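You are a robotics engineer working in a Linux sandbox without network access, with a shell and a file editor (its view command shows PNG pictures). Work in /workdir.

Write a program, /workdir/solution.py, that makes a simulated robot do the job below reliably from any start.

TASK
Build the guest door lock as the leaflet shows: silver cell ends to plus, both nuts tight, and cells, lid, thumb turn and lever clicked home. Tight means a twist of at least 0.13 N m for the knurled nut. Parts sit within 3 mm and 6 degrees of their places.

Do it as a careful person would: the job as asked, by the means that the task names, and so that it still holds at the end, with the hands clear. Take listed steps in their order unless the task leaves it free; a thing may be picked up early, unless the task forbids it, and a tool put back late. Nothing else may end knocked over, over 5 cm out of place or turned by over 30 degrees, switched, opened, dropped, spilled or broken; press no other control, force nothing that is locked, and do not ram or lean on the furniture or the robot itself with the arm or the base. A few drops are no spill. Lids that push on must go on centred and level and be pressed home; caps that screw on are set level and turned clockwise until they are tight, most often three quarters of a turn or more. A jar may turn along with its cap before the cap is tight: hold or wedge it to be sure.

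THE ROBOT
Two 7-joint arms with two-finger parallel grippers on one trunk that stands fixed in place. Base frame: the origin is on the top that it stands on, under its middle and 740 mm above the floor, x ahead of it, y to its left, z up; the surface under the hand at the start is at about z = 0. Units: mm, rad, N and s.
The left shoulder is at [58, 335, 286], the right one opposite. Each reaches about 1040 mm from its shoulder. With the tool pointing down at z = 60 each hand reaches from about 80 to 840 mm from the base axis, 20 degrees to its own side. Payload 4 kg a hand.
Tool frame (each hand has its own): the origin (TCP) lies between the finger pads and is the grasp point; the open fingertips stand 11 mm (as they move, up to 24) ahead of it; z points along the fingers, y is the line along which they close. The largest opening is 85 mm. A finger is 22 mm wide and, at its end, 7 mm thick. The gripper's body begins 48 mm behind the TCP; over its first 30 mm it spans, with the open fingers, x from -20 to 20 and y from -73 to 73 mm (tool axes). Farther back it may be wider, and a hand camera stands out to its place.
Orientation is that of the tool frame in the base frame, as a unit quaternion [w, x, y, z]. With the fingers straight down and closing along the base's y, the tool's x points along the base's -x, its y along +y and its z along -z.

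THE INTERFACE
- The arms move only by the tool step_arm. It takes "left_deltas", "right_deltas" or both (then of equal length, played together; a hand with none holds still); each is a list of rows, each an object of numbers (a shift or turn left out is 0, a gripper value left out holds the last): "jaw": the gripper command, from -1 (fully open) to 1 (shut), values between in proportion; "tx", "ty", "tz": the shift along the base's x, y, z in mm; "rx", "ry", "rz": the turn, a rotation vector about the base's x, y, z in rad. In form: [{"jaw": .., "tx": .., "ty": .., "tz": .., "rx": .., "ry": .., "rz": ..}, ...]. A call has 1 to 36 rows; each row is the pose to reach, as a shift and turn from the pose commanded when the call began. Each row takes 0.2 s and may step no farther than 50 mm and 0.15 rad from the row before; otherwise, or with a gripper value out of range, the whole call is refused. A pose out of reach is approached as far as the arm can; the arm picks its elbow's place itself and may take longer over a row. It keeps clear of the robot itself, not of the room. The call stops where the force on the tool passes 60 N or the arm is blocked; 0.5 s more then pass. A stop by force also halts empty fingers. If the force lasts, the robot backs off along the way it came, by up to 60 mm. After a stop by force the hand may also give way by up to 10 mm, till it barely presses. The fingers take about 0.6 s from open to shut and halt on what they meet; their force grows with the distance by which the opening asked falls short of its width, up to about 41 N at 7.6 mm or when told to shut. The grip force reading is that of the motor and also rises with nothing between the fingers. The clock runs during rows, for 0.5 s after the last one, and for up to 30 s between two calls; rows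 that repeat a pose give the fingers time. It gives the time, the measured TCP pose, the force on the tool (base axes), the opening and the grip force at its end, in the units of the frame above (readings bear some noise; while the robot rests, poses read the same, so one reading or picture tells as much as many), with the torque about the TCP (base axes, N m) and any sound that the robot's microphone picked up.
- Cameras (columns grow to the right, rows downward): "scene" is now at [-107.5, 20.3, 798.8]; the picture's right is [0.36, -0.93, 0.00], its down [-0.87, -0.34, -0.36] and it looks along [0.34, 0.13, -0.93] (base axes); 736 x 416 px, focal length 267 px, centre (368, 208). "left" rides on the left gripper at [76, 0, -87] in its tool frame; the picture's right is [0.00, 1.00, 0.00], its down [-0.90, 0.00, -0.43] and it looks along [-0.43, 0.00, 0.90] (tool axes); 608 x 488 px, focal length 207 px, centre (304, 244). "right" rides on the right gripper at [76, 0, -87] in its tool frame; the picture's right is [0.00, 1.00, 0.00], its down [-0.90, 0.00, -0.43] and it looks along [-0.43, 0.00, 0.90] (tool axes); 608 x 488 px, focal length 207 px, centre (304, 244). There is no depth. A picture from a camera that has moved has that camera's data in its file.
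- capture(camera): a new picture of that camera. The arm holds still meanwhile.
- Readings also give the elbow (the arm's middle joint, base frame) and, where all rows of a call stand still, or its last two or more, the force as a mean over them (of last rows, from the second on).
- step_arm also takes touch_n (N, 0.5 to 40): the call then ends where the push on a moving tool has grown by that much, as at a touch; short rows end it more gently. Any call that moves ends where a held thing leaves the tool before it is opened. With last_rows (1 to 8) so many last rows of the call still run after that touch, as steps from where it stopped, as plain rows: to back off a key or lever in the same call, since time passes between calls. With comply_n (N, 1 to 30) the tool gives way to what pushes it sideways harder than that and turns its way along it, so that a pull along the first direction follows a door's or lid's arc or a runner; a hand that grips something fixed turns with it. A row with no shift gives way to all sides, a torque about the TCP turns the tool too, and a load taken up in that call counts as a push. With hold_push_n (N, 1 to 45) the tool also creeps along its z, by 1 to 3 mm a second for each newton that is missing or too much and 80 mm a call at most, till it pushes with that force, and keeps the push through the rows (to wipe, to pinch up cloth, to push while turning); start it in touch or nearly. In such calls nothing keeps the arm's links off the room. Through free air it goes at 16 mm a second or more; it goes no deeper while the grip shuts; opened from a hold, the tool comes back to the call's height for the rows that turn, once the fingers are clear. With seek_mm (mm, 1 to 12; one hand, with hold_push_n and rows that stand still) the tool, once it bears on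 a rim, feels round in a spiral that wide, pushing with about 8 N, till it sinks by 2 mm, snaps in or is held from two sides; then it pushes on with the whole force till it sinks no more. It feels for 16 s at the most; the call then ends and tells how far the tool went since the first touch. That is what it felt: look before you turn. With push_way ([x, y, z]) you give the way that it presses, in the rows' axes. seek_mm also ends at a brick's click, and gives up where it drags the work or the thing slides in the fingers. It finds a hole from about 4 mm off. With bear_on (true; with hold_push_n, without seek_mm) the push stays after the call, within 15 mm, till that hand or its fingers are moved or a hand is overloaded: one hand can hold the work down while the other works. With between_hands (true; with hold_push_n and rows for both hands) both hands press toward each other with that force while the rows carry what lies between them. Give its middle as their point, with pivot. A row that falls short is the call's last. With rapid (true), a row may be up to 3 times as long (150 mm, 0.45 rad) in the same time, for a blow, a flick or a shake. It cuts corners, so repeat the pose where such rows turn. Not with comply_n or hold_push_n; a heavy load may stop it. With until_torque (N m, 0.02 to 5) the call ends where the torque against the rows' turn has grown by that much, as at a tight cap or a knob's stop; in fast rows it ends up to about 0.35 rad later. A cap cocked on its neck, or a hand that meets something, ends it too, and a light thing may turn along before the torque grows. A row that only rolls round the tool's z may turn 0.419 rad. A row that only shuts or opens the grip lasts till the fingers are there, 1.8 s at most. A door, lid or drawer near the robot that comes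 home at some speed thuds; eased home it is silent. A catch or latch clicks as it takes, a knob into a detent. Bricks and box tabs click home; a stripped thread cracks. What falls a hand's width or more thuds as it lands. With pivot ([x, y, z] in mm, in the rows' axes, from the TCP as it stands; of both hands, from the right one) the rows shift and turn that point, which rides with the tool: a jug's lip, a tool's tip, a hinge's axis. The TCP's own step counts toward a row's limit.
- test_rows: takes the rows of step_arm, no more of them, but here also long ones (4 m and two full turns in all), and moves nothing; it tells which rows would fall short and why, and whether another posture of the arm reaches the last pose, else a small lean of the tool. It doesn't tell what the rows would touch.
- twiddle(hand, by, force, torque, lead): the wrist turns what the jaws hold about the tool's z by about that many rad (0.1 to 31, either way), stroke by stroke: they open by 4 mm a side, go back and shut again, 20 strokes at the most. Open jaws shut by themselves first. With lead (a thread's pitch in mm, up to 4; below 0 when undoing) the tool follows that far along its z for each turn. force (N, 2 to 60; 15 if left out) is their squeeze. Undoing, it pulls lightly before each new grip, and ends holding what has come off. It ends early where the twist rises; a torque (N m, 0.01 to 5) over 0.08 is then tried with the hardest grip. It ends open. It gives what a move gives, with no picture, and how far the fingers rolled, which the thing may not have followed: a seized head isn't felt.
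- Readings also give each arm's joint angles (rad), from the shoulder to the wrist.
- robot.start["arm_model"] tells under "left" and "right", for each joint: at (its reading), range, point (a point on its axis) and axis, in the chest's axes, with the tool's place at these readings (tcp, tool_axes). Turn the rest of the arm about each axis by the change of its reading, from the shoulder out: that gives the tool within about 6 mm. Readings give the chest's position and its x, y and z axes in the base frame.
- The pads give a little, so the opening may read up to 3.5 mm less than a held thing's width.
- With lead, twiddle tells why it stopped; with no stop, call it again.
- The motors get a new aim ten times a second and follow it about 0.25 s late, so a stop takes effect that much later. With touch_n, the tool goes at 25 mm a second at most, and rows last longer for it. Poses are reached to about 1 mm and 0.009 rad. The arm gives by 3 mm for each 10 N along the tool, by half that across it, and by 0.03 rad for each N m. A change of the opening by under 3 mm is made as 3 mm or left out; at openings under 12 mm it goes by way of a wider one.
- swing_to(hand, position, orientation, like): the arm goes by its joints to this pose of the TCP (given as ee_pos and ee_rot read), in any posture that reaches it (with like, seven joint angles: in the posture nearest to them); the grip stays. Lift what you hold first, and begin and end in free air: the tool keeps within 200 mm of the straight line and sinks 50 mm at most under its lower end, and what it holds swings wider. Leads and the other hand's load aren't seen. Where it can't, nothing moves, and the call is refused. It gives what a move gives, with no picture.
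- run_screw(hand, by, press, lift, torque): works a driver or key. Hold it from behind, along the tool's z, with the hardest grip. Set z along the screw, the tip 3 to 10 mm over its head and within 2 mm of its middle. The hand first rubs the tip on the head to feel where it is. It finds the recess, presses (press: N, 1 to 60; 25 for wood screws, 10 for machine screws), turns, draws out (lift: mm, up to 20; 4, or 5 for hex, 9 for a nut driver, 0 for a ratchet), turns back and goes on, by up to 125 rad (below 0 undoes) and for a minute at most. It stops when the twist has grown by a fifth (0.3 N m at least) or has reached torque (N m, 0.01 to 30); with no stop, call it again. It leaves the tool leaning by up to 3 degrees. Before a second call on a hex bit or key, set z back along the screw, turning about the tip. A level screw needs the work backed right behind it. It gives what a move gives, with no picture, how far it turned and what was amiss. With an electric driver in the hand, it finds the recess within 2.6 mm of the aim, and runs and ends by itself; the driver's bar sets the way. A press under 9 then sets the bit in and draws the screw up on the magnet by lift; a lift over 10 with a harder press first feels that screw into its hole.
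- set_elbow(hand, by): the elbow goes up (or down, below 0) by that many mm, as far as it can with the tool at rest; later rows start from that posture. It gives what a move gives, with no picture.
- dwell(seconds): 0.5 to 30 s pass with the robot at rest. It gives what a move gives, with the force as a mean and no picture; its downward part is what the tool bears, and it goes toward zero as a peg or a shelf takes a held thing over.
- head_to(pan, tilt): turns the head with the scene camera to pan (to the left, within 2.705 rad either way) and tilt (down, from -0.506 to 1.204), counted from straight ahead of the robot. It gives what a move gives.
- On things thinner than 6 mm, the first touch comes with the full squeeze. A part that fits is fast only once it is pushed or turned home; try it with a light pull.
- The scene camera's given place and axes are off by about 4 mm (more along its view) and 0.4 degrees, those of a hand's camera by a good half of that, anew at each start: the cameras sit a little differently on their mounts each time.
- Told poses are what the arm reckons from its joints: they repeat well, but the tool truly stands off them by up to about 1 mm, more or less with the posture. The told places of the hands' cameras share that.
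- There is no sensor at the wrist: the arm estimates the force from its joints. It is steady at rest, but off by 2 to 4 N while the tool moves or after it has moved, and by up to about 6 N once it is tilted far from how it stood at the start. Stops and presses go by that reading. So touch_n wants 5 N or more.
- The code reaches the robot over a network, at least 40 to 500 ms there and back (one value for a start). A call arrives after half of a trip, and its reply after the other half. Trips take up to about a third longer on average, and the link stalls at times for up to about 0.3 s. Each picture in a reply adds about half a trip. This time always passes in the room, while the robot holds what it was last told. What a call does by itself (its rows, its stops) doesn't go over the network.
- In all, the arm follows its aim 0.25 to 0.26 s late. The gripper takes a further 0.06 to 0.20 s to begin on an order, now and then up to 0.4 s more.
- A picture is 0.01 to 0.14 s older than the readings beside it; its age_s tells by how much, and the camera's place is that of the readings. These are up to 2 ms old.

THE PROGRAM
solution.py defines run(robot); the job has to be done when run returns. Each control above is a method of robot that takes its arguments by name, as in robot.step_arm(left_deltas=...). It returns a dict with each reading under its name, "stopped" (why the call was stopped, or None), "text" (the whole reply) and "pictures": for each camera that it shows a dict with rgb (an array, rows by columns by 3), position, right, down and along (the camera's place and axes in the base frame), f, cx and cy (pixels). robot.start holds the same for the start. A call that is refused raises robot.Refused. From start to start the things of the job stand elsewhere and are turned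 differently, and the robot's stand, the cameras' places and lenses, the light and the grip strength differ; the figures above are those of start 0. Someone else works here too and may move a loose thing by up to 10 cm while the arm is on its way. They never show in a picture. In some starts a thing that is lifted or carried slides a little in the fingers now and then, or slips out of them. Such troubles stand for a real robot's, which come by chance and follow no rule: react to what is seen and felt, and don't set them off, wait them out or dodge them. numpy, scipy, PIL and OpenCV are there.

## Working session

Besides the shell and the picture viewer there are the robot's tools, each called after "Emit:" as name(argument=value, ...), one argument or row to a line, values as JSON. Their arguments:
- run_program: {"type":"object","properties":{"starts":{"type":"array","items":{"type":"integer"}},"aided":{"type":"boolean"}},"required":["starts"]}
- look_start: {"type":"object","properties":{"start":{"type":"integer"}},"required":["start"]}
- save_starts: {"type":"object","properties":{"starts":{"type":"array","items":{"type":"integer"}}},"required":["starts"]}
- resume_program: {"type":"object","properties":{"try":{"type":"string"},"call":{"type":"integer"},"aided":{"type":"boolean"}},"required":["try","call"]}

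Start 0 reads:
time: 0.0
left_ee_pos: [348.1, 522.1, 372.7]
left_ee_rot: [0.0, 0.0, 1.0, 0.0]
left_contact_force: [0.0, 0.0, 0.0]
left_torque: [0.0, 0.0, 0.0]
left_opening: 85.1
left_finger_force: 0.0
left_joint angles: [-0.284, 0.072, 0.339, 1.576, -0.024, 1.497, -2.519]
left_elbow: [89.2, 345.1, 705.0]
right_ee_pos: [375.2, 31.6, 258.0]
right_ee_rot: [0.0, 0.003, 1.0, 0.001]
right_contact_force: [0.0, 0.0, 0.0]
right_torque: [0.0, 0.0, 0.0]
right_opening: 85.1
right_finger_force: 0.1
right_joint angles: [0.831, 0.445, -0.03, 1.443, 0.012, 1.251, 2.274]
right_elbow: [186.1, -200.1, 666.0]
chest position: [0.0, -0.1, 285.8]
chest axes: [[1.0, -0.0002, 0.0], [0.0002, 1.0, 0.0], [0.0, 0.0, 1.0]]
head pan, tilt: [0.368, 1.201]
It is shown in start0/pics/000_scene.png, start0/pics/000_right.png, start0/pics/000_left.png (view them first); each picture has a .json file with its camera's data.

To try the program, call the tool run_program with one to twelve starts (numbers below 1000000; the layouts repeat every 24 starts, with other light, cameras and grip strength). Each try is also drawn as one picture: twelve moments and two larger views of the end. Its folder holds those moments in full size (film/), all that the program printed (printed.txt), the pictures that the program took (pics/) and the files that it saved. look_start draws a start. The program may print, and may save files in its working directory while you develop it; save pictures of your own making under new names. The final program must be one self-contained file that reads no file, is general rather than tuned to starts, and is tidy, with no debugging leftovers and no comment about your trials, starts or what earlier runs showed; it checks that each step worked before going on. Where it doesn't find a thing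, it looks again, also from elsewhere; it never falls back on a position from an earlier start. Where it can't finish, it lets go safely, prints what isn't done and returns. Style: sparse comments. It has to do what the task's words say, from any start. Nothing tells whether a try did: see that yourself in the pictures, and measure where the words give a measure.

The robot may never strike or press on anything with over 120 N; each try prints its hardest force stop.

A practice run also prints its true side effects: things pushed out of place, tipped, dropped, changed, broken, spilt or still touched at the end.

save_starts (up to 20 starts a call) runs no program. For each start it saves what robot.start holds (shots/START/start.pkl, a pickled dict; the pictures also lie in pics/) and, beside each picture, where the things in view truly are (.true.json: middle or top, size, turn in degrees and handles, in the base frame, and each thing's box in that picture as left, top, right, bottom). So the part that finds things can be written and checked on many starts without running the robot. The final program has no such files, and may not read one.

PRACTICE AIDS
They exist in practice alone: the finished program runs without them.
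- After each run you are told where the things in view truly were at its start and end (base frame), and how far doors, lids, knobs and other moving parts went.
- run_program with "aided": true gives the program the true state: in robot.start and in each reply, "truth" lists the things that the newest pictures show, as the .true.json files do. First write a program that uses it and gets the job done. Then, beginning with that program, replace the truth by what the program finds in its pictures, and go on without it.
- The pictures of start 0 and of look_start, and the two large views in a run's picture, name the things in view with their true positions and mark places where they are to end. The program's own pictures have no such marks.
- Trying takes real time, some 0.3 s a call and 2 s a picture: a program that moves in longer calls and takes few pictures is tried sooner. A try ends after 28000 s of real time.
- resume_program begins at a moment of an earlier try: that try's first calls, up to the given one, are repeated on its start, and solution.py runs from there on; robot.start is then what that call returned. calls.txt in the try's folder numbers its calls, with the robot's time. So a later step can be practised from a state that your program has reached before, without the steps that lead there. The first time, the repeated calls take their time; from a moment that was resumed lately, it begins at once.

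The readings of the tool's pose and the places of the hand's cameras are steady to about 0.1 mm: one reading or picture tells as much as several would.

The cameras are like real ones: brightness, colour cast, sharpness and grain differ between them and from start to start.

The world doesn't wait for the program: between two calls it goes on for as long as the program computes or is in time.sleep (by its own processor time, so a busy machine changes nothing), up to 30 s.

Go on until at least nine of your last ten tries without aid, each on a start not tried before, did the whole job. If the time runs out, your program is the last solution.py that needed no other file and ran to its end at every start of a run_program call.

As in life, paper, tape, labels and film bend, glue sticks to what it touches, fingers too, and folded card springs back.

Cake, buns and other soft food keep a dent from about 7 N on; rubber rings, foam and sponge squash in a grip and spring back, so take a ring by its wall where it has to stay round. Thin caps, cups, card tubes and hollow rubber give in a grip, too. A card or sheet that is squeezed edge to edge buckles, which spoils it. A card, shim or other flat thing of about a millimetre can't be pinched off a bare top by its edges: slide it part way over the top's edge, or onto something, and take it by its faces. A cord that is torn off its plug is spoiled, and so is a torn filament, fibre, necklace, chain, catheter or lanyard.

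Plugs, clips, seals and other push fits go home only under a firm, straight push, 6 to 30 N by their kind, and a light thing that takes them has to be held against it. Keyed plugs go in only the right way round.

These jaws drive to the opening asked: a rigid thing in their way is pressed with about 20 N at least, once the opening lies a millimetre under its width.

```bash
cd /workdir; ls -laR . | head -50; cat start0/pics/*.json; nproc; free -g; python3 -V
```

```text
.:
total 16
drwxr-xr-x  4 agent agent 4096 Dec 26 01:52 .
drwxr-xr-x 22 root  root  4096 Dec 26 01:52 ..
drwxr-xr-x  2 agent agent 4096 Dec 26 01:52 pics
drwxr-xr-x  3 agent agent 4096 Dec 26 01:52 start0

./pics:
total 8
drwxr-xr-x 2 agent agent 4096 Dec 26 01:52 .
drwxr-xr-x 4 agent agent 4096 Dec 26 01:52 ..

./start0:
total 12
drwxr-xr-x 3 agent agent 4096 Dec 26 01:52 .
drwxr-xr-x 4 agent agent 4096 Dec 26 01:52 ..
drwxr-xr-x 2 agent agent 4096 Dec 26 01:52 pics

./start0/pics:
total 1240
drwxr-xr-x 2 agent agent   4096 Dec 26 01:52 .
drwxr-xr-x 3 agent agent   4096 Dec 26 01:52 ..
-rw-r--r-- 1 agent agent    192 Jan  1  1970 000_left.json
-rw-r--r-- 1 agent agent 452039 Jan  1  1970 000_left.png
-rw-r--r-- 1 agent agent    191 Jan  1  1970 000_right.json
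-rw-r--r-- 1 agent agent 345546 Jan  1  1970 000_right.png
-rw-r--r-- 1 agent agent    193 Jan  1  1970 000_scene.json
-rw-r--r-- 1 agent agent 443953 Jan  1  1970 000_scene.png
{"position": [273.6, 523.3, 458.7], "right": [-0.0021, 1.0, -0.0012], "down": [0.903, 0.0024, 0.4297], "along": [0.4297, -0.0001, -0.903], "f": 206.9, "cx": 304.0, "cy": 244.0, "age_s": 0.083}{"position": [300.3, 32.8, 345.3], "right": [0.004, 1.0, 0.0004], "down": [0.9029, -0.0038, 0.4298], "along": [0.4298, -0.0013, -0.9029], "f": 206.9, "cx": 304.0, "cy": 244.0, "age_s": 0.102}{"position": [-107.5, 20.3, 798.8], "right": [0.3602, -0.9329, 0.0], "down": [-0.8695, -0.3357, -0.3624], "along": [0.338, 0.1305, -0.932], "f": 266.9, "cx": 368.0, "cy": 208.0, "age_s": 0.097}2
               total        used        free      shared  buff/cache   available
Mem:               3           0           3           0           0           3
Swap:              0           0           0
Python 3.13.15
```

View /workdir/start0/pics/000_scene.png

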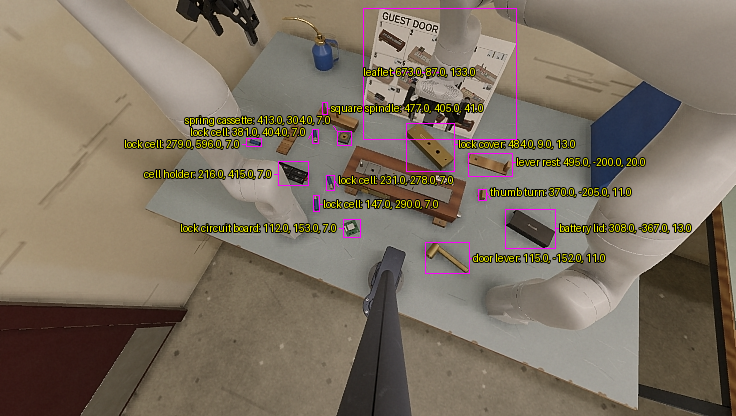

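View /workdir/start0/pics/000_right.png

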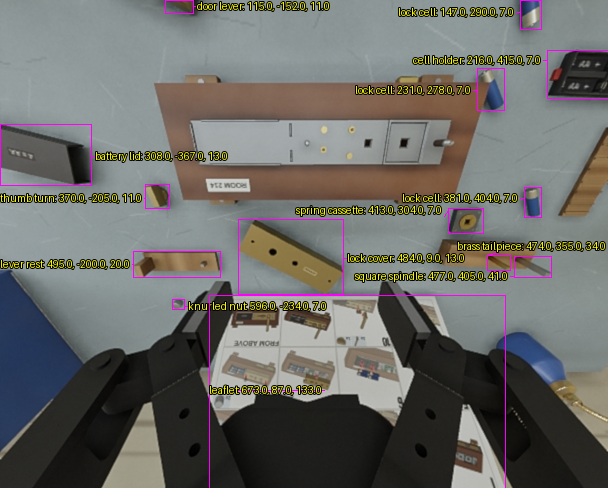

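View /workdir/start0/pics/000_left.png

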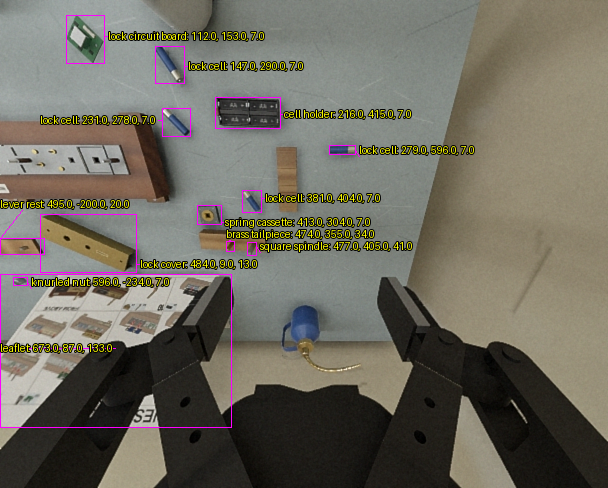

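Emit:
save_starts(
  starts=[0,1,2,3,4,5,6,7,8,9,10,11],
)

```text
shots/0: start.pkl, pics/000_scene.true.json, pics/000_right.true.json, pics/000_left.true.json
shots/1: start.pkl, pics/000_scene.true.json, pics/000_right.true.json, pics/000_left.true.json
shots/2: start.pkl, pics/000_scene.true.json, pics/000_right.true.json, pics/000_left.true.json
shots/3: start.pkl, pics/000_scene.true.json, pics/000_right.true.json, pics/000_left.true.json
shots/4: start.pkl, pics/000_scene.true.json, pics/000_right.true.json, pics/000_left.true.json
shots/5: start.pkl, pics/000_scene.true.json, pics/000_right.true.json, pics/000_left.true.json
shots/6: start.pkl, pics/000_scene.true.json, pics/000_right.true.json, pics/000_left.true.json
shots/7: start.pkl, pics/000_scene.true.json, pics/000_right.true.json, pics/000_left.true.json
shots/8: start.pkl, pics/000_scene.true.json, pics/000_right.true.json, pics/000_left.true.json
shots/9: start.pkl, pics/000_scene.true.json, pics/000_right.true.json, pics/000_left.true.json
shots/10: start.pkl, pics/000_scene.true.json, pics/000_right.true.json, pics/000_left.true.json
shots/11: start.pkl, pics/000_scene.true.json, pics/000_right.true.json, pics/000_left.true.json
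```

Emit:
look_start(
  start=1,
)

```text
time: 0.0
left_ee_pos: [480.1, 425.8, 284.6]
left_ee_rot: [0.0, 0.0, 1.0, 0.0]
left_contact_force: [0.0, 0.0, 0.0]
left_torque: [0.0, 0.0, 0.0]
left_opening: 85.1
left_finger_force: 0.1
left_joint angles: [0.225, 0.344, 0.634, 1.569, -0.209, 1.297, -2.704]
left_elbow: [203.8, 304.0, 680.9]
right_ee_pos: [373.2, -42.8, 347.2]
right_ee_rot: [-0.001, 0.001, 1.0, 0.0]
right_contact_force: [0.0, 0.0, 0.0]
right_torque: [0.0, 0.0, 0.0]
right_opening: 85.1
right_finger_force: 0.0
right_joint angles: [0.637, 0.278, -0.141, 1.405, 0.038, 1.463, 2.365]
right_elbow: [155.1, -266.1, 690.8]
chest position: [0.0, -0.0, 285.9]
chest axes: [[1.0, -0.0002, 0.0], [0.0002, 1.0, 0.0], [0.0, 0.0, 1.0]]
head pan, tilt: [-0.091, 1.086]
pictures: runs/002_start1/pics/000_scene.png, runs/002_start1/pics/000_right.png, runs/002_start1/pics/000_left.png
```

```bash
cd /workdir; cat shots/0/pics/000_scene.true.json; echo; cat shots/0/pics/000_right.true.json; echo; python3 -c "
import pickle
s=pickle.load(open('shots/0/start.pkl','rb'))
for k,v in s.items():
    if k!='pictures': print(k, repr(v)[:3000])
"; ls shots/0/pics; python3 -c "
import cv2, scipy, numpy; print(cv2.__version__, scipy.__version__, numpy.__version__)"; pip list 2>/dev/null; which gcc g++ cc
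```

```text
{"time_s": 0.0, "things": [{"name": "spring cassette", "centre": [413.0, 304.0, 7.0], "size": [40.0, 40.0, 14.0], "yaw": 92.0, "tilt": 0, "foot_top_z": [0.0, 14.0], "box": [337, 131, 351, 145]}, {"name": "lock circuit board", "centre": [112.0, 153.0, 7.0], "size": [44.0, 42.0, 13.0], "yaw": 43.0, "tilt": 0, "foot_top_z": [0.0, 13.0], "box": [343, 219, 360, 237]}, {"name": "square spindle", "centre": [477.0, 405.0, 41.0], "size": [8.0, 8.0, 70.0], "yaw": -93.0, "tilt": 0, "foot_top_z": [6.0, 76.0], "box": [322, 102, 327, 114]}, {"name": "brass tailpiece", "centre": [474.0, 355.0, 34.0], "size": [6.0, 6.0, 56.0], "yaw": -93.0, "tilt": 0, "foot_top_z": [6.0, 62.0]}, {"name": "cell holder", "centre": [216.0, 415.0, 7.0], "size": [118.0, 44.0, 14.0], "yaw": 88.0, "tilt": 0, "foot_top_z": [0.0, 14.0], "box": [278, 161, 308, 185]}, {"name": "lock cover", "centre": [484.0, 9.0, 13.0], "size": [183.0, 56.0, 26.0], "yaw": 59.0, "tilt": 0, "foot_top_z": [0.0, 26.0], "box": [406, 123, 454, 171]}, {"name": "lock cell", "centre": [279.0, 596.0, 7.0], "size": [50.0, 14.0, 14.0], "yaw": 92.0, "tilt": 0, "foot_top_z": [0.0, 14.0], "box": [246, 138, 261, 146]}, {"name": "lock cell", "centre": [381.0, 404.0, 7.0], "size": [50.0, 14.0, 14.0], "yaw": -149.0, "tilt": 0, "foot_top_z": [0.0, 14.0], "box": [312, 129, 318, 143]}, {"name": "lock cell", "centre": [147.0, 290.0, 7.0], "size": [50.0, 14.0, 14.0], "yaw": 30.0, "tilt": 0, "foot_top_z": [0.0, 14.0], "box": [313, 195, 319, 211]}, {"name": "lock cell", "centre": [231.0, 278.0, 7.0], "size": [50.0, 14.0, 14.0], "yaw": -139.0, "tilt": 0, "foot_top_z": [0.0, 14.0], "box": [326, 175, 334, 190]}, {"name": "knurled nut", "centre": [596.0, -234.0, 7.0], "size": [18.0, 18.0, 14.0], "yaw": 86.0, "tilt": 0, "foot_top_z": [0.0, 14.0]},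 {"name": "battery lid", "centre": [308.0, -367.0, 13.0], "size": [126.0, 56.0, 26.0], "yaw": -104.0, "tilt": 0, "foot_top_z": [0.0, 26.0], "box": [505, 209, 555, 248]}, {"name": "thumb turn", "centre": [370.0, -205.0, 11.0], "size": [34.0, 24.0, 22.0], "yaw": 7.0, "tilt": 0, "foot_top_z": [0.0, 22.0], "box": [478, 189, 486, 200]}, {"name": "door lever", "centre": [115.0, -152.0, 11.0], "size": [26.0, 128.0, 46.0], "yaw": -108.0, "tilt": 90, "foot_top_z": [-4.0, 26.0], "box": [425, 242, 469, 273]}, {"name": "leaflet", "centre": [673.0, 87.0, 133.0], "size": [420.0, 193.0, 265.0], "yaw": -90.0, "tilt": 0, "foot_top_z": [0.0, 265.0], "box": [363, 8, 516, 139]}, {"name": "lever rest", "centre": [495.0, -200.0, 20.0], "size": [40.0, 134.0, 40.0], "yaw": 180.0, "tilt": 0, "foot_top_z": [0.0, 40.0], "box": [468, 153, 512, 176]}]}
{"time_s": 0.0, "things": [{"name": "spring cassette", "centre": [413.0, 304.0, 7.0], "size": [40.0, 40.0, 14.0], "yaw": 92.0, "tilt": 0, "foot_top_z": [0.0, 14.0], "box": [448, 208, 483, 233]}, {"name": "lock circuit board", "centre": [112.0, 153.0, 7.0], "size": [44.0, 42.0, 13.0], "yaw": 43.0, "tilt": 0, "foot_top_z": [0.0, 13.0]}, {"name": "square spindle", "centre": [477.0, 405.0, 41.0], "size": [8.0, 8.0, 70.0], "yaw": -93.0, "tilt": 0, "foot_top_z": [6.0, 76.0], "box": [514, 256, 551, 277]}, {"name": "brass tailpiece", "centre": [474.0, 355.0, 34.0], "size": [6.0, 6.0, 56.0], "yaw": -93.0, "tilt": 0, "foot_top_z": [6.0, 62.0], "box": [487, 255, 510, 270]}, {"name": "cell holder", "centre": [216.0, 415.0, 7.0], "size": [118.0, 44.0, 14.0], "yaw": 88.0, "tilt": 0, "foot_top_z": [0.0, 14.0], "box": [547, 50, 608, 98]}, {"name": "lock cover", "centre": [484.0, 9.0, 13.0], "size": [183.0, 56.0, 26.0], "yaw": 59.0, "tilt": 0, "foot_top_z": [0.0, 26.0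], "box": [238, 219, 343, 294]}, {"name": "lock cell", "centre": [279.0, 596.0, 7.0], "size": [50.0, 14.0, 14.0], "yaw": 92.0, "tilt": 0, "foot_top_z": [0.0, 14.0]}, {"name": "lock cell", "centre": [381.0, 404.0, 7.0], "size": [50.0, 14.0, 14.0], "yaw": -149.0, "tilt": 0, "foot_top_z": [0.0, 14.0], "box": [524, 187, 541, 217]}, {"name": "lock cell", "centre": [147.0, 290.0, 7.0], "size": [50.0, 14.0, 14.0], "yaw": 30.0, "tilt": 0, "foot_top_z": [0.0, 14.0], "box": [520, 0, 541, 29]}, {"name": "lock cell", "centre": [231.0, 278.0, 7.0], "size": [50.0, 14.0, 14.0], "yaw": -139.0, "tilt": 0, "foot_top_z": [0.0, 14.0], "box": [477, 68, 504, 110]}, {"name": "knurled nut", "centre": [596.0, -234.0, 7.0], "size": [18.0, 18.0, 14.0], "yaw": 86.0, "tilt": 0, "foot_top_z": [0.0, 14.0], "box": [172, 299, 184, 309]}, {"name": "battery lid", "centre": [308.0, -367.0, 13.0], "size": [126.0, 56.0, 26.0], "yaw": -104.0, "tilt": 0, "foot_top_z": [0.0, 26.0], "box": [0, 124, 91, 185]}, {"name": "thumb turn", "centre": [370.0, -205.0, 11.0], "size": [34.0, 24.0, 22.0], "yaw": 7.0, "tilt": 0, "foot_top_z": [0.0, 22.0], "box": [145, 184, 169, 208]}, {"name": "door lever", "centre": [115.0, -152.0, 11.0], "size": [26.0, 128.0, 46.0], "yaw": -108.0, "tilt": 90, "foot_top_z": [-4.0, 26.0], "box": [165, 0, 193, 13]}, {"name": "leaflet", "centre": [673.0, 87.0, 133.0], "size": [420.0, 193.0, 265.0], "yaw": -90.0, "tilt": 0, "foot_top_z": [0.0, 265.0], "box": [209, 295, 505, 488]}, {"name": "lever rest", "centre": [495.0, -200.0, 20.0], "size": [40.0, 134.0, 40.0], "yaw": 180.0, "tilt": 0, "foot_top_z": [0.0, 40.0], "box": [133, 251, 220, 277]}]}
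stopped None
text 'time: 0.0\nleft_ee_pos: [348.1, 522.1, 372.7]\nleft_ee_rot: [0.0, 0.0, 1.0, 0.0]\nleft_contact_force: [0.0, 0.0, 0.0]\nleft_torque: [0.0, 0.0, 0.0]\nleft_opening: 85.1\nleft_finger_force: 0.0\nleft_joint angles: [-0.284, 0.072, 0.339, 1.576, -0.024, 1.497, -2.519]\nleft_elbow: [89.2, 345.1, 705.0]\nright_ee_pos: [375.2, 31.6, 258.0]\nright_ee_rot: [0.0, 0.003, 1.0, 0.001]\nright_contact_force: [0.0, 0.0, 0.0]\nright_torque: [0.0, 0.0, 0.0]\nright_opening: 85.1\nright_finger_force: 0.1\nright_joint angles: [0.831, 0.445, -0.03, 1.443, 0.012, 1.251, 2.274]\nright_elbow: [186.1, -200.1, 666.0]\nchest position: [0.0, -0.1, 285.8]\nchest axes: [[1.0, -0.0002, 0.0], [0.0002, 1.0, 0.0], [0.0, 0.0, 1.0]]\nhead pan, tilt: [0.368, 1.201]'
time 0.0
left_ee_pos [348.1, 522.1, 372.7]
left_ee_rot [0.0, 0.0, 1.0, 0.0]
left_contact_force [0.0, 0.0, 0.0]
left_torque [0.0, 0.0, 0.0]
left_opening 85.1
left_finger_force 0.0
left_joint angles [-0.284, 0.072, 0.339, 1.576, -0.024, 1.497, -2.519]
left_elbow [89.2, 345.1, 705.0]
right_ee_pos [375.2, 31.6, 258.0]
right_ee_rot [0.0, 0.003, 1.0, 0.001]
right_contact_force [0.0, 0.0, 0.0]
right_torque [0.0, 0.0, 0.0]
right_opening 85.1
right_finger_force 0.1
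right_joint angles [0.831, 0.445, -0.03, 1.443, 0.012, 1.251, 2.274]
right_elbow [186.1, -200.1, 666.0]
chest position [0.0, -0.1, 285.8]
chest axes [[1.0, -0.0002, 0.0], [0.0002, 1.0, 0.0], [0.0, 0.0, 1.0]]
head pan, tilt [0.368, 1.201]
arm_model {'left': {'at': [-0.28397, 0.07191, 0.33859, 1.5769, -0.02374, 1.49732, -2.51851], 'range': [[-3.05433, 3.05433], [-2.19911, 2.19911], [-3.05433, 3.05433], [0.03491, 2.53073], [-3.05433, 3.05433], [-2.04204, 2.04204], [-3.05433, 3.05433]], 'point': [[60.0, 330.0, -128.3], [58.5, 335.2, 0.0], [71.2, 345.5, 209.9], [89.4, 344.6, 419.6], [261.9, 460.7, 404.0], [347.8, 522.3, 396.2], [347.8, 522.1, 228.8]], 'axis': [[0.0, 0.0, -1.0], [-0.2801, 0.96, 0.0], [0.0689, 0.0201, 0.9974], [-0.5823, 0.8127, 0.0239], [0.8096, 0.5823, -0.0738], [-0.5838, 0.8119, 0.0002], [-0.0004, -0.0001, -1.0]], 'slides': [False, False, False, False, False, False, False], 'tcp': [347.7, 522.1, 86.7], 'tool_axes': [[-1.0, -0.0003, 0.0004], [-0.0003, 1.0, -0.0001], [-0.0004, -0.0001, -1.0]]}, 'right': {'at': [0.83078, 0.44506, -0.02985, 1.44374, 0.01239, 1.2521, 2.27434], 'range': [[-3.05433, 3.05433], [-2.19911, 2.19911], [-3.05433, 3.05433], [0.03491, 2.53073], [-3.05433, 3.05433], [-2.04204, 2.04204], [-3.05433, 3.05433]], 'point': [[60.0, -330.0, -128.3], [64.0, -333.6, 0.0], [129.8, -271.0, 189.9], [186.0, -200.0, 379.9], [310.1, -45.5, 314.8], [375.4, 31.0, 281.7], [375.2, 31.4, 114.3]], 'axis': [[0.0, 0.0, 1.0], [-0.7385, 0.6742, 0.0], [-0.2903, -0.318, -0.9026], [-0.7563, 0.6541, 0.0129], [-0.6183, -0.7211, 0.3125], [-0.7589, 0.6512, 0.0011], [0.0003, -0.0014, 1.0]], 'slides': [False, False, False, False, False, False, False], 'tcp': [375.2, 31.6, -27.8], 'tool_axes': [[-1.0, 0.0056, 0.0003], [0.0056, 1.0, 0.0014], [-0.0003, 0.0014, -1.0]]}}
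000_left.json
000_left.png
000_left.true.json
000_right.json
000_right.png
000_right.true.json
000_scene.json
000_scene.png
000_scene.true.json
4.12.0 1.16.1 2.3.5which: no gcc in (/usr/local/sbin:/usr/local/bin:/usr/sbin:/usr/bin:/sbin:/bin)
which: no g++ in (/usr/local/sbin:/usr/local/bin:/usr/sbin:/usr/bin:/sbin:/bin)
which: no cc in (/usr/local/sbin:/usr/local/bin:/usr/sbin:/usr/bin:/sbin:/bin)
```

View /workdir/runs/002_start1/pics/000_scene.png

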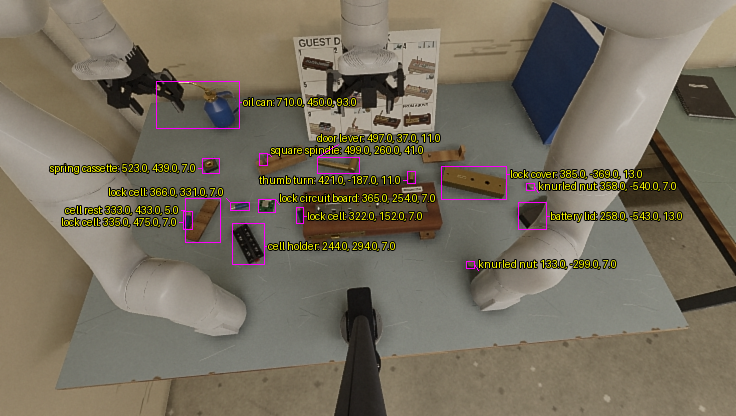

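View /workdir/runs/002_start1/pics/000_right.png

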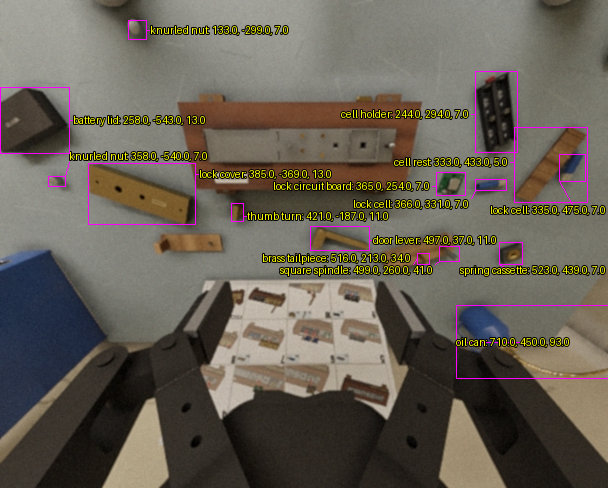

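```bash
mkdir -p /workdir/dev && cd /workdir && cat > dev/base.py <<'EOF'
import numpy as np, cv2, os, pickle, time
from scipy.spatial.transform import Rotation as Rot
def Rq(q): return Rot.from_quat([q[1],q[2],q[3],q[0]]).as_matrix()
def qR(R):
    q=Rot.from_matrix(R).as_quat(); return [float(q[3]),float(q[0]),float(q[1]),float(q[2])]
def rv(v): return Rot.from_rotvec(v).as_matrix()
def Rz(a): return rv([0,0,a])
def Ry(a): return rv([0,a,0])
def Rx(a): return rv([a,0,0])
DOWN=np.diag([-1.,1,-1])
D=np.radians
class Bot:
    def __init__(s,robot):
        s.r=robot; s.last=robot.start
        s.p={h:np.array(robot.start[h+'_ee_pos']) for h in('left','right')}
        s.R={h:Rq(robot.start[h+'_ee_rot']) for h in('left','right')}
    def sync(s,h):
        s.p[h]=np.array(s.last[h+'_ee_pos']); s.R[h]=Rq(s.last[h+'_ee_rot'])
    def go(s,h,p=None,R=None,jaw=None,step=45,astep=0.14,**kw):
        p=s.p[h] if p is None else np.array(p,float); R=s.R[h] if R is None else R
        d=p-s.p[h]; w=Rot.from_matrix(R@s.R[h].T).as_rotvec()
        n=max(1,int(np.ceil(max(np.linalg.norm(d)/step,np.linalg.norm(w)/astep))))
        rows=[]
        for i in range(1,n+1):
            f=i/n; r=dict(zip(('tx','ty','tz','rx','ry','rz'),map(float,np.r_[d*f,w*f])))
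            if jaw is not None: r['jaw']=jaw
            rows.append(r)
        s.last=s.r.step_arm(**{h+'_deltas':rows},**kw)
        s.p[h]=p; s.R[h]=R
        err=np.linalg.norm(np.array(s.last[h+'_ee_pos'])-p)
        if s.last['stopped'] or err>3:
            print('STOP',h,s.last['stopped'],err); s.sync(h)
        return s.last
EOF
cat dev/base.py > solution.py; cat >> solution.py <<'EOF'
def run(robot):
    print(os.getcwd(), os.listdir('.'), os.path.exists('/workdir/dev/base.py'))
    print(robot.start.get('truth'))
    b=Bot(robot)
    r=b.go('right',[420,87,300])
    print(r['text']); print(r.keys(), r['pictures'].keys())
    R=Ry(D(-50))@DOWN
    n=np.array([-0.89,0,0.45]); up=np.array([0.45,0,0.89]); o=np.array([577,87,0.])
    for v,ys in ((290,(130,45,-45,-130)),(215,(-130,-45,45,130)),(150,(130,45,-45,-130))):
        for y in ys:
            p=o+up*v+n*45+[0,y,0]
            b.go('right',p,R)
            robot.capture(camera='right')
    b.go('right',[420,87,300],DOWN)
EOF
```

```text
(no output)
```

Emit:
run_program(
  starts=[0],
  aided=true,
)

```text
start 0: the program ran to its end; ended at 19 s after 26 calls; force stops 0; side effects: none; picture: runs/003_start0/film.png
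truly, at the start (base frame, mm): spring cassette middle [413.0, 304.0, 7.0], turned 92.0 degrees; lock circuit board middle [112.0, 153.0, 7.0], turned 43.0 degrees; square spindle middle [477.0, 405.0, 41.0], turned -93.0 degrees; brass tailpiece middle [474.0, 355.0, 34.0], turned -93.0 degrees; cell holder middle [216.0, 415.0, 7.0], turned 88.0 degrees; lock cover middle [484.0, 9.0, 13.0], turned 59.0 degrees; lock cell middle [279.0, 596.0, 7.0], turned 92.0 degrees; lock cell middle [381.0, 404.0, 7.0], turned -149.0 degrees; lock cell middle [147.0, 290.0, 7.0], turned 30.0 degrees; lock cell middle [231.0, 278.0, 7.0], turned -139.0 degrees; knurled nut middle [596.0, -234.0, 7.0], turned 86.0 degrees; battery lid middle [308.0, -367.0, 13.0], turned -104.0 degrees; thumb turn middle [370.0, -205.0, 11.0], turned 7.0 degrees; door lever middle [115.0, -152.0, 11.0], turned -108.0 degrees; leaflet middle [673.0, 87.0, 133.0], turned -90.0 degrees; lever rest middle [495.0, -200.0, 20.0], turned 180.0 degrees
truly, at the end (base frame, mm): spring cassette middle [413.0, 304.0, 7.0], turned 92.0 degrees; lock circuit board middle [112.0, 153.0, 7.0], turned 43.0 degrees; square spindle middle [477.0, 405.0, 41.0], turned -93.0 degrees; brass tailpiece middle [474.0, 355.0, 34.0], turned -93.0 degrees; cell holder middle [216.0, 415.0, 7.0], turned 88.0 degrees; lock cover middle [484.0, 9.0, 13.0], turned 59.0 degrees; lock cell middle [279.0, 596.0, 7.0], turned 92.0 degrees; lock cell middle [381.0, 404.0, 7.0], turned -149.0 degrees; lock cell middle [147.0, 290.0, 7.0], turned 30.0 degrees; lock cell middle [231.0, 278.0, 7.0], turned -139.0 degrees; knurled nut middle [596.0, -234.0, 7.0], turned 86.0 degrees; battery lid middle [308.0, -367.0, 13.0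], turned -104.0 degrees; thumb turn middle [370.0, -205.0, 11.0], turned 7.0 degrees; door lever middle [115.0, -152.0, 11.0], turned -108.0 degrees; leaflet middle [673.0, 87.0, 133.0], turned -90.0 degrees; cell rest middle [340.0, 485.0, 5.0], turned -90.0 degrees
_z': [0.0, 14.0]}, {'name': 'lock cell', 'centre': [381.0, 404.0, 7.0], 'size': [50.0, 14.0, 14.0], 'yaw': -149.0, 'tilt': 0, 'foot_top_z': [0.0, 14.0]}, {'name': 'lock cell', 'centre': [147.0, 290.0, 7.0], 'size': [50.0, 14.0, 14.0], 'yaw': 30.0, 'tilt': 0, 'foot_top_z': [0.0, 14.0]}, {'name': 'lock cell', 'centre': [231.0, 278.0, 7.0], 'size': [50.0, 14.0, 14.0], 'yaw': -139.0, 'tilt': 0, 'foot_top_z': [0.0, 14.0]}, {'name': 'knurled nut', 'centre': [596.0, -234.0, 7.0], 'size': [18.0, 18.0, 14.0], 'yaw': 86.0, 'tilt': 0, 'foot_top_z': [0.0, 14.0]}, {'name': 'battery lid', 'centre': [308.0, -367.0, 13.0], 'size': [126.0, 56.0, 26.0], 'yaw': -104.0, 'tilt': 0, 'foot_top_z': [0.0, 26.0]}, {'name': 'thumb turn', 'centre': [370.0, -205.0, 11.0], 'size': [34.0, 24.0, 22.0], 'yaw': 7.0, 'tilt': 0, 'foot_top_z': [0.0, 22.0]}, {'name': 'door lever', 'centre': [115.0, -152.0, 11.0], 'size': [26.0, 128.0, 46.0], 'yaw': -108.0, 'tilt': 90, 'foot_top_z': [-4.0, 26.0]}, {'name': 'leaflet', 'centre': [673.0, 87.0, 133.0], 'size': [420.0, 193.0, 265.0], 'yaw': -90.0, 'tilt': 0, 'foot_top_z': [0.0, 265.0]}, {'name': 'lever rest', 'centre': [495.0, -200.0, 20.0], 'size': [40.0, 134.0, 40.0], 'yaw': 180.0, 'tilt': 0, 'foot_top_z': [0.0, 40.0]}]
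time: 1.0
left_ee_pos: [348.2, 522.0, 372.8]
left_ee_rot: [0.0, 0.0, 1.0, 0.0]
left_contact_force: [-0.1, 0.0, 0.1]
left_torque: [-0.01, -0.03, 0.01]
left_opening: 85.1
left_finger_force: 0.0
left_joint angles: [-0.283, 0.072, 0.339, 1.578, -0.023, 1.497, -2.519]
left_elbow: [88.9, 343.9, 704.8]
right_ee_pos: [420.4, 87.0, 300.6]
right_ee_rot: [-0.001, 0.003, 1.0, 0.0]
right_contact_force: [1.0, 0.6, -0.4]
right_torque: [-0.08, 0.22, -0.02]
right_opening: 85.1
right_finger_force: 0.0
right_joint angles: [0.84, 0.602, -0.033, 1.042, 0.017, 1.499, 2.269]
right_elbow: [222.9, -156.2, 633.1]
right joints allow a turn about the tool's z of: [5.934, -0.873]
chest position: [0.0, -0.1, 285.8]
chest axes: [[1.0, 0.0, 0.0], [0.0, 1.0, 0.0], [0.0, 0.0, 1.0]]
head pan, tilt: [0.368, 1.201]
dict_keys(['stopped', 'text', 'time', 'left_ee_pos', 'left_ee_rot', 'left_contact_force', 'left_torque', 'left_opening', 'left_finger_force', 'left_joint angles', 'left_elbow', 'right_ee_pos', 'right_ee_rot', 'right_contact_force', 'right_torque', 'right_opening', 'right_finger_force', 'right_joint angles', 'right_elbow', "right joints allow a turn about the tool's z of", 'chest position', 'chest axes', 'head pan, tilt', 'truth', 'pictures']) dict_keys([])
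```

```bash
cd /workdir; ls -R runs/003_start0; head -c 400 runs/003_start0/printed.txt; cat runs/003_start0/calls.txt | head -30; cat > dev/leaf.py <<'EOF'
import numpy as np, cv2, json, glob
fs=sorted(glob.glob('runs/003_start0/pics/*right.png'))
print(fs)
ims=[cv2.rotate(cv2.imread(f),cv2.ROTATE_180) for f in fs[-12:]]
m=np.vstack([np.hstack([i[150:] for i in ims[k*4:k*4+4]]) for k in range(3)])
cv2.imwrite('/tmp/m.png',m)
EOF
python3 dev/leaf.py
```

```text
runs/003_start0:
calls.txt
film
film.png
pics
printed.txt
solution.py

runs/003_start0/film:
00_0s.png
01_0s.png
02_6s.png
03_6s.png
04_6s.png
05_11s.png
06_11s.png
07_19s.png
08_19s.png
09_19s.png
10_19s.png
11_19s.png

runs/003_start0/pics:
000_left.json
000_left.png
000_right.json
000_right.png
000_scene.json
000_scene.png
003_right.json
003_right.png
005_right.json
005_right.png
008_right.json
008_right.png
010_right.json
010_right.png
012_right.json
012_right.png
014_right.json
014_right.png
016_right.json
016_right.png
019_right.json
019_right.png
021_right.json
021_right.png
023_right.json
023_right.png
025_right.json
025_right.png
027_right.json
027_right.png
/workdir/runs/003_start0 ['.link', 'solution.py', 'printed.txt', 'pics'] True
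[{'name': 'spring cassette', 'centre': [413.0, 304.0, 7.0], 'size': [40.0, 40.0, 14.0], 'yaw': 92.0, 'tilt': 0, 'foot_top_z': [0.0, 14.0]}, {'name': 'lock circuit board', 'centre': [112.0, 153.0, 7.0], 'size': [44.0, 42.0, 13.0], 'yaw': 43.0, 'tilt': 0, 'foot_top_z': [0.0, 13.0]}, {'name': 'square spindle', 'centre': [471 1.0 s step_arm
2 3.0 s step_arm
3 3.1 s capture
4 4.4 s step_arm
5 4.5 s capture
6 5.5 s step_arm
7 5.6 s capture
8 6.7 s step_arm
9 6.8 s capture
10 7.9 s step_arm
11 8.0 s capture
12 9.0 s step_arm
13 9.2 s capture
14 10.2 s step_arm
15 10.3 s capture
16 11.4 s step_arm
17 11.5 s capture
18 12.6 s step_arm
19 12.7 s capture
20 13.9 s step_arm
21 14.0 s capture
22 15.1 s step_arm
23 15.2 s capture
24 16.2 s step_arm
25 16.3 s capture
26 19.2 s step_arm
['runs/003_start0/pics/000_right.png', 'runs/003_start0/pics/003_right.png', 'runs/003_start0/pics/005_right.png', 'runs/003_start0/pics/008_right.png', 'runs/003_start0/pics/010_right.png', 'runs/003_start0/pics/012_right.png', 'runs/003_start0/pics/014_right.png', 'runs/003_start0/pics/016_right.png', 'runs/003_start0/pics/019_right.png', 'runs/003_start0/pics/021_right.png', 'runs/003_start0/pics/023_right.png', 'runs/003_start0/pics/025_right.png', 'runs/003_start0/pics/027_right.png']
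```

View /tmp/m.png

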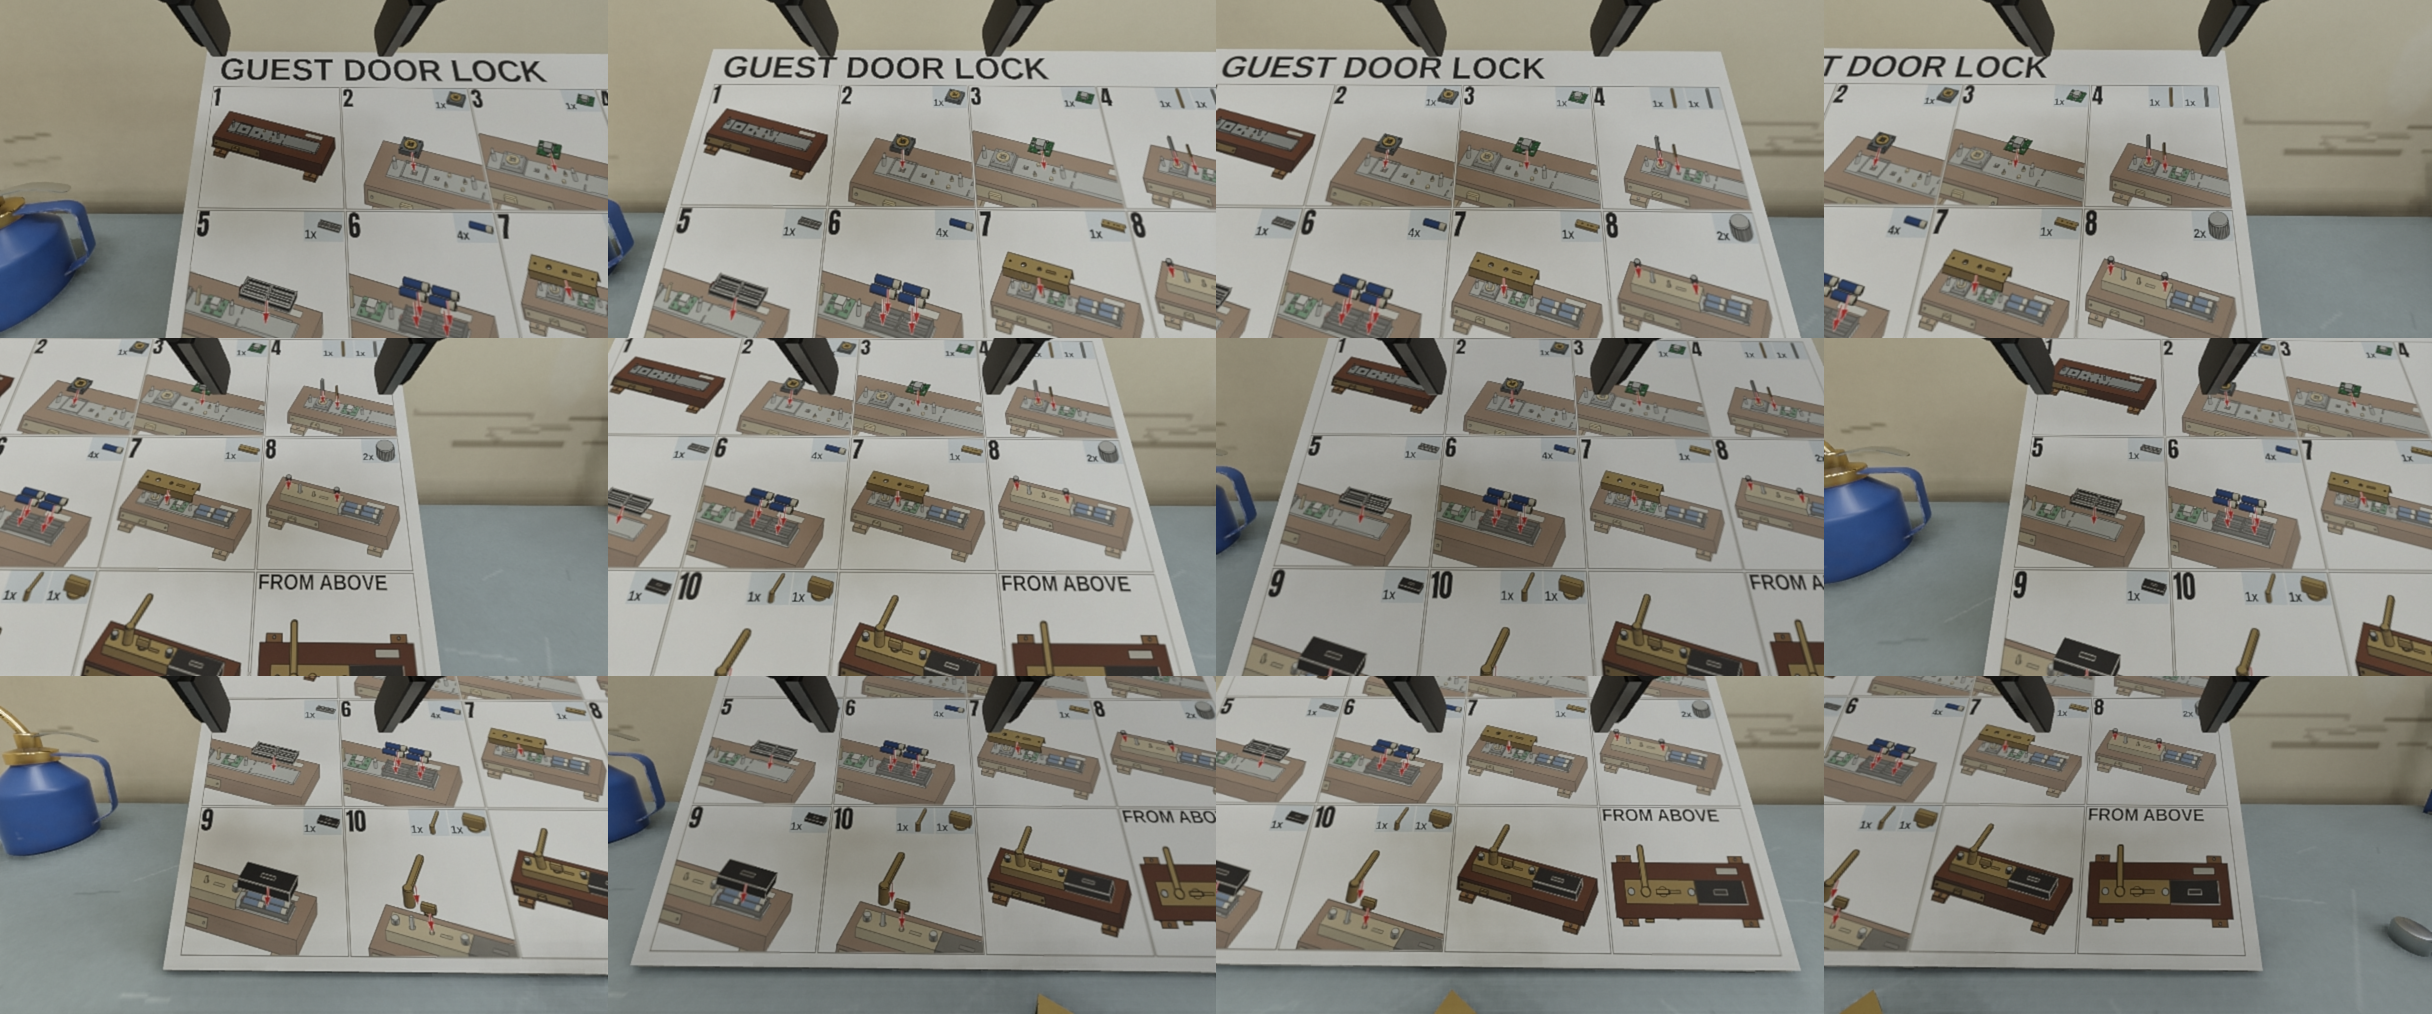

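```bash
cd /workdir; cat > dev/leaf.py <<'EOF'
import numpy as np, cv2, json, glob
m=cv2.imread('/tmp/m.png')
def c(x0,y0,x1,y1,k=4): return cv2.resize(m[y0:y1,x0:x1],None,fx=k,fy=k,interpolation=cv2.INTER_CUBIC)
cv2.imwrite('/tmp/a.png',np.vstack([c(680,80,1180,215),c(1330,80,1830,215),c(660,205,1160,340)]))
cv2.imwrite('/tmp/b.png',np.vstack([c(1280,430,1780,575),c(640,800,1140,960),c(1780,800,2280,960)]))
EOF
python3 dev/leaf.py
```

```text
(no output)
```

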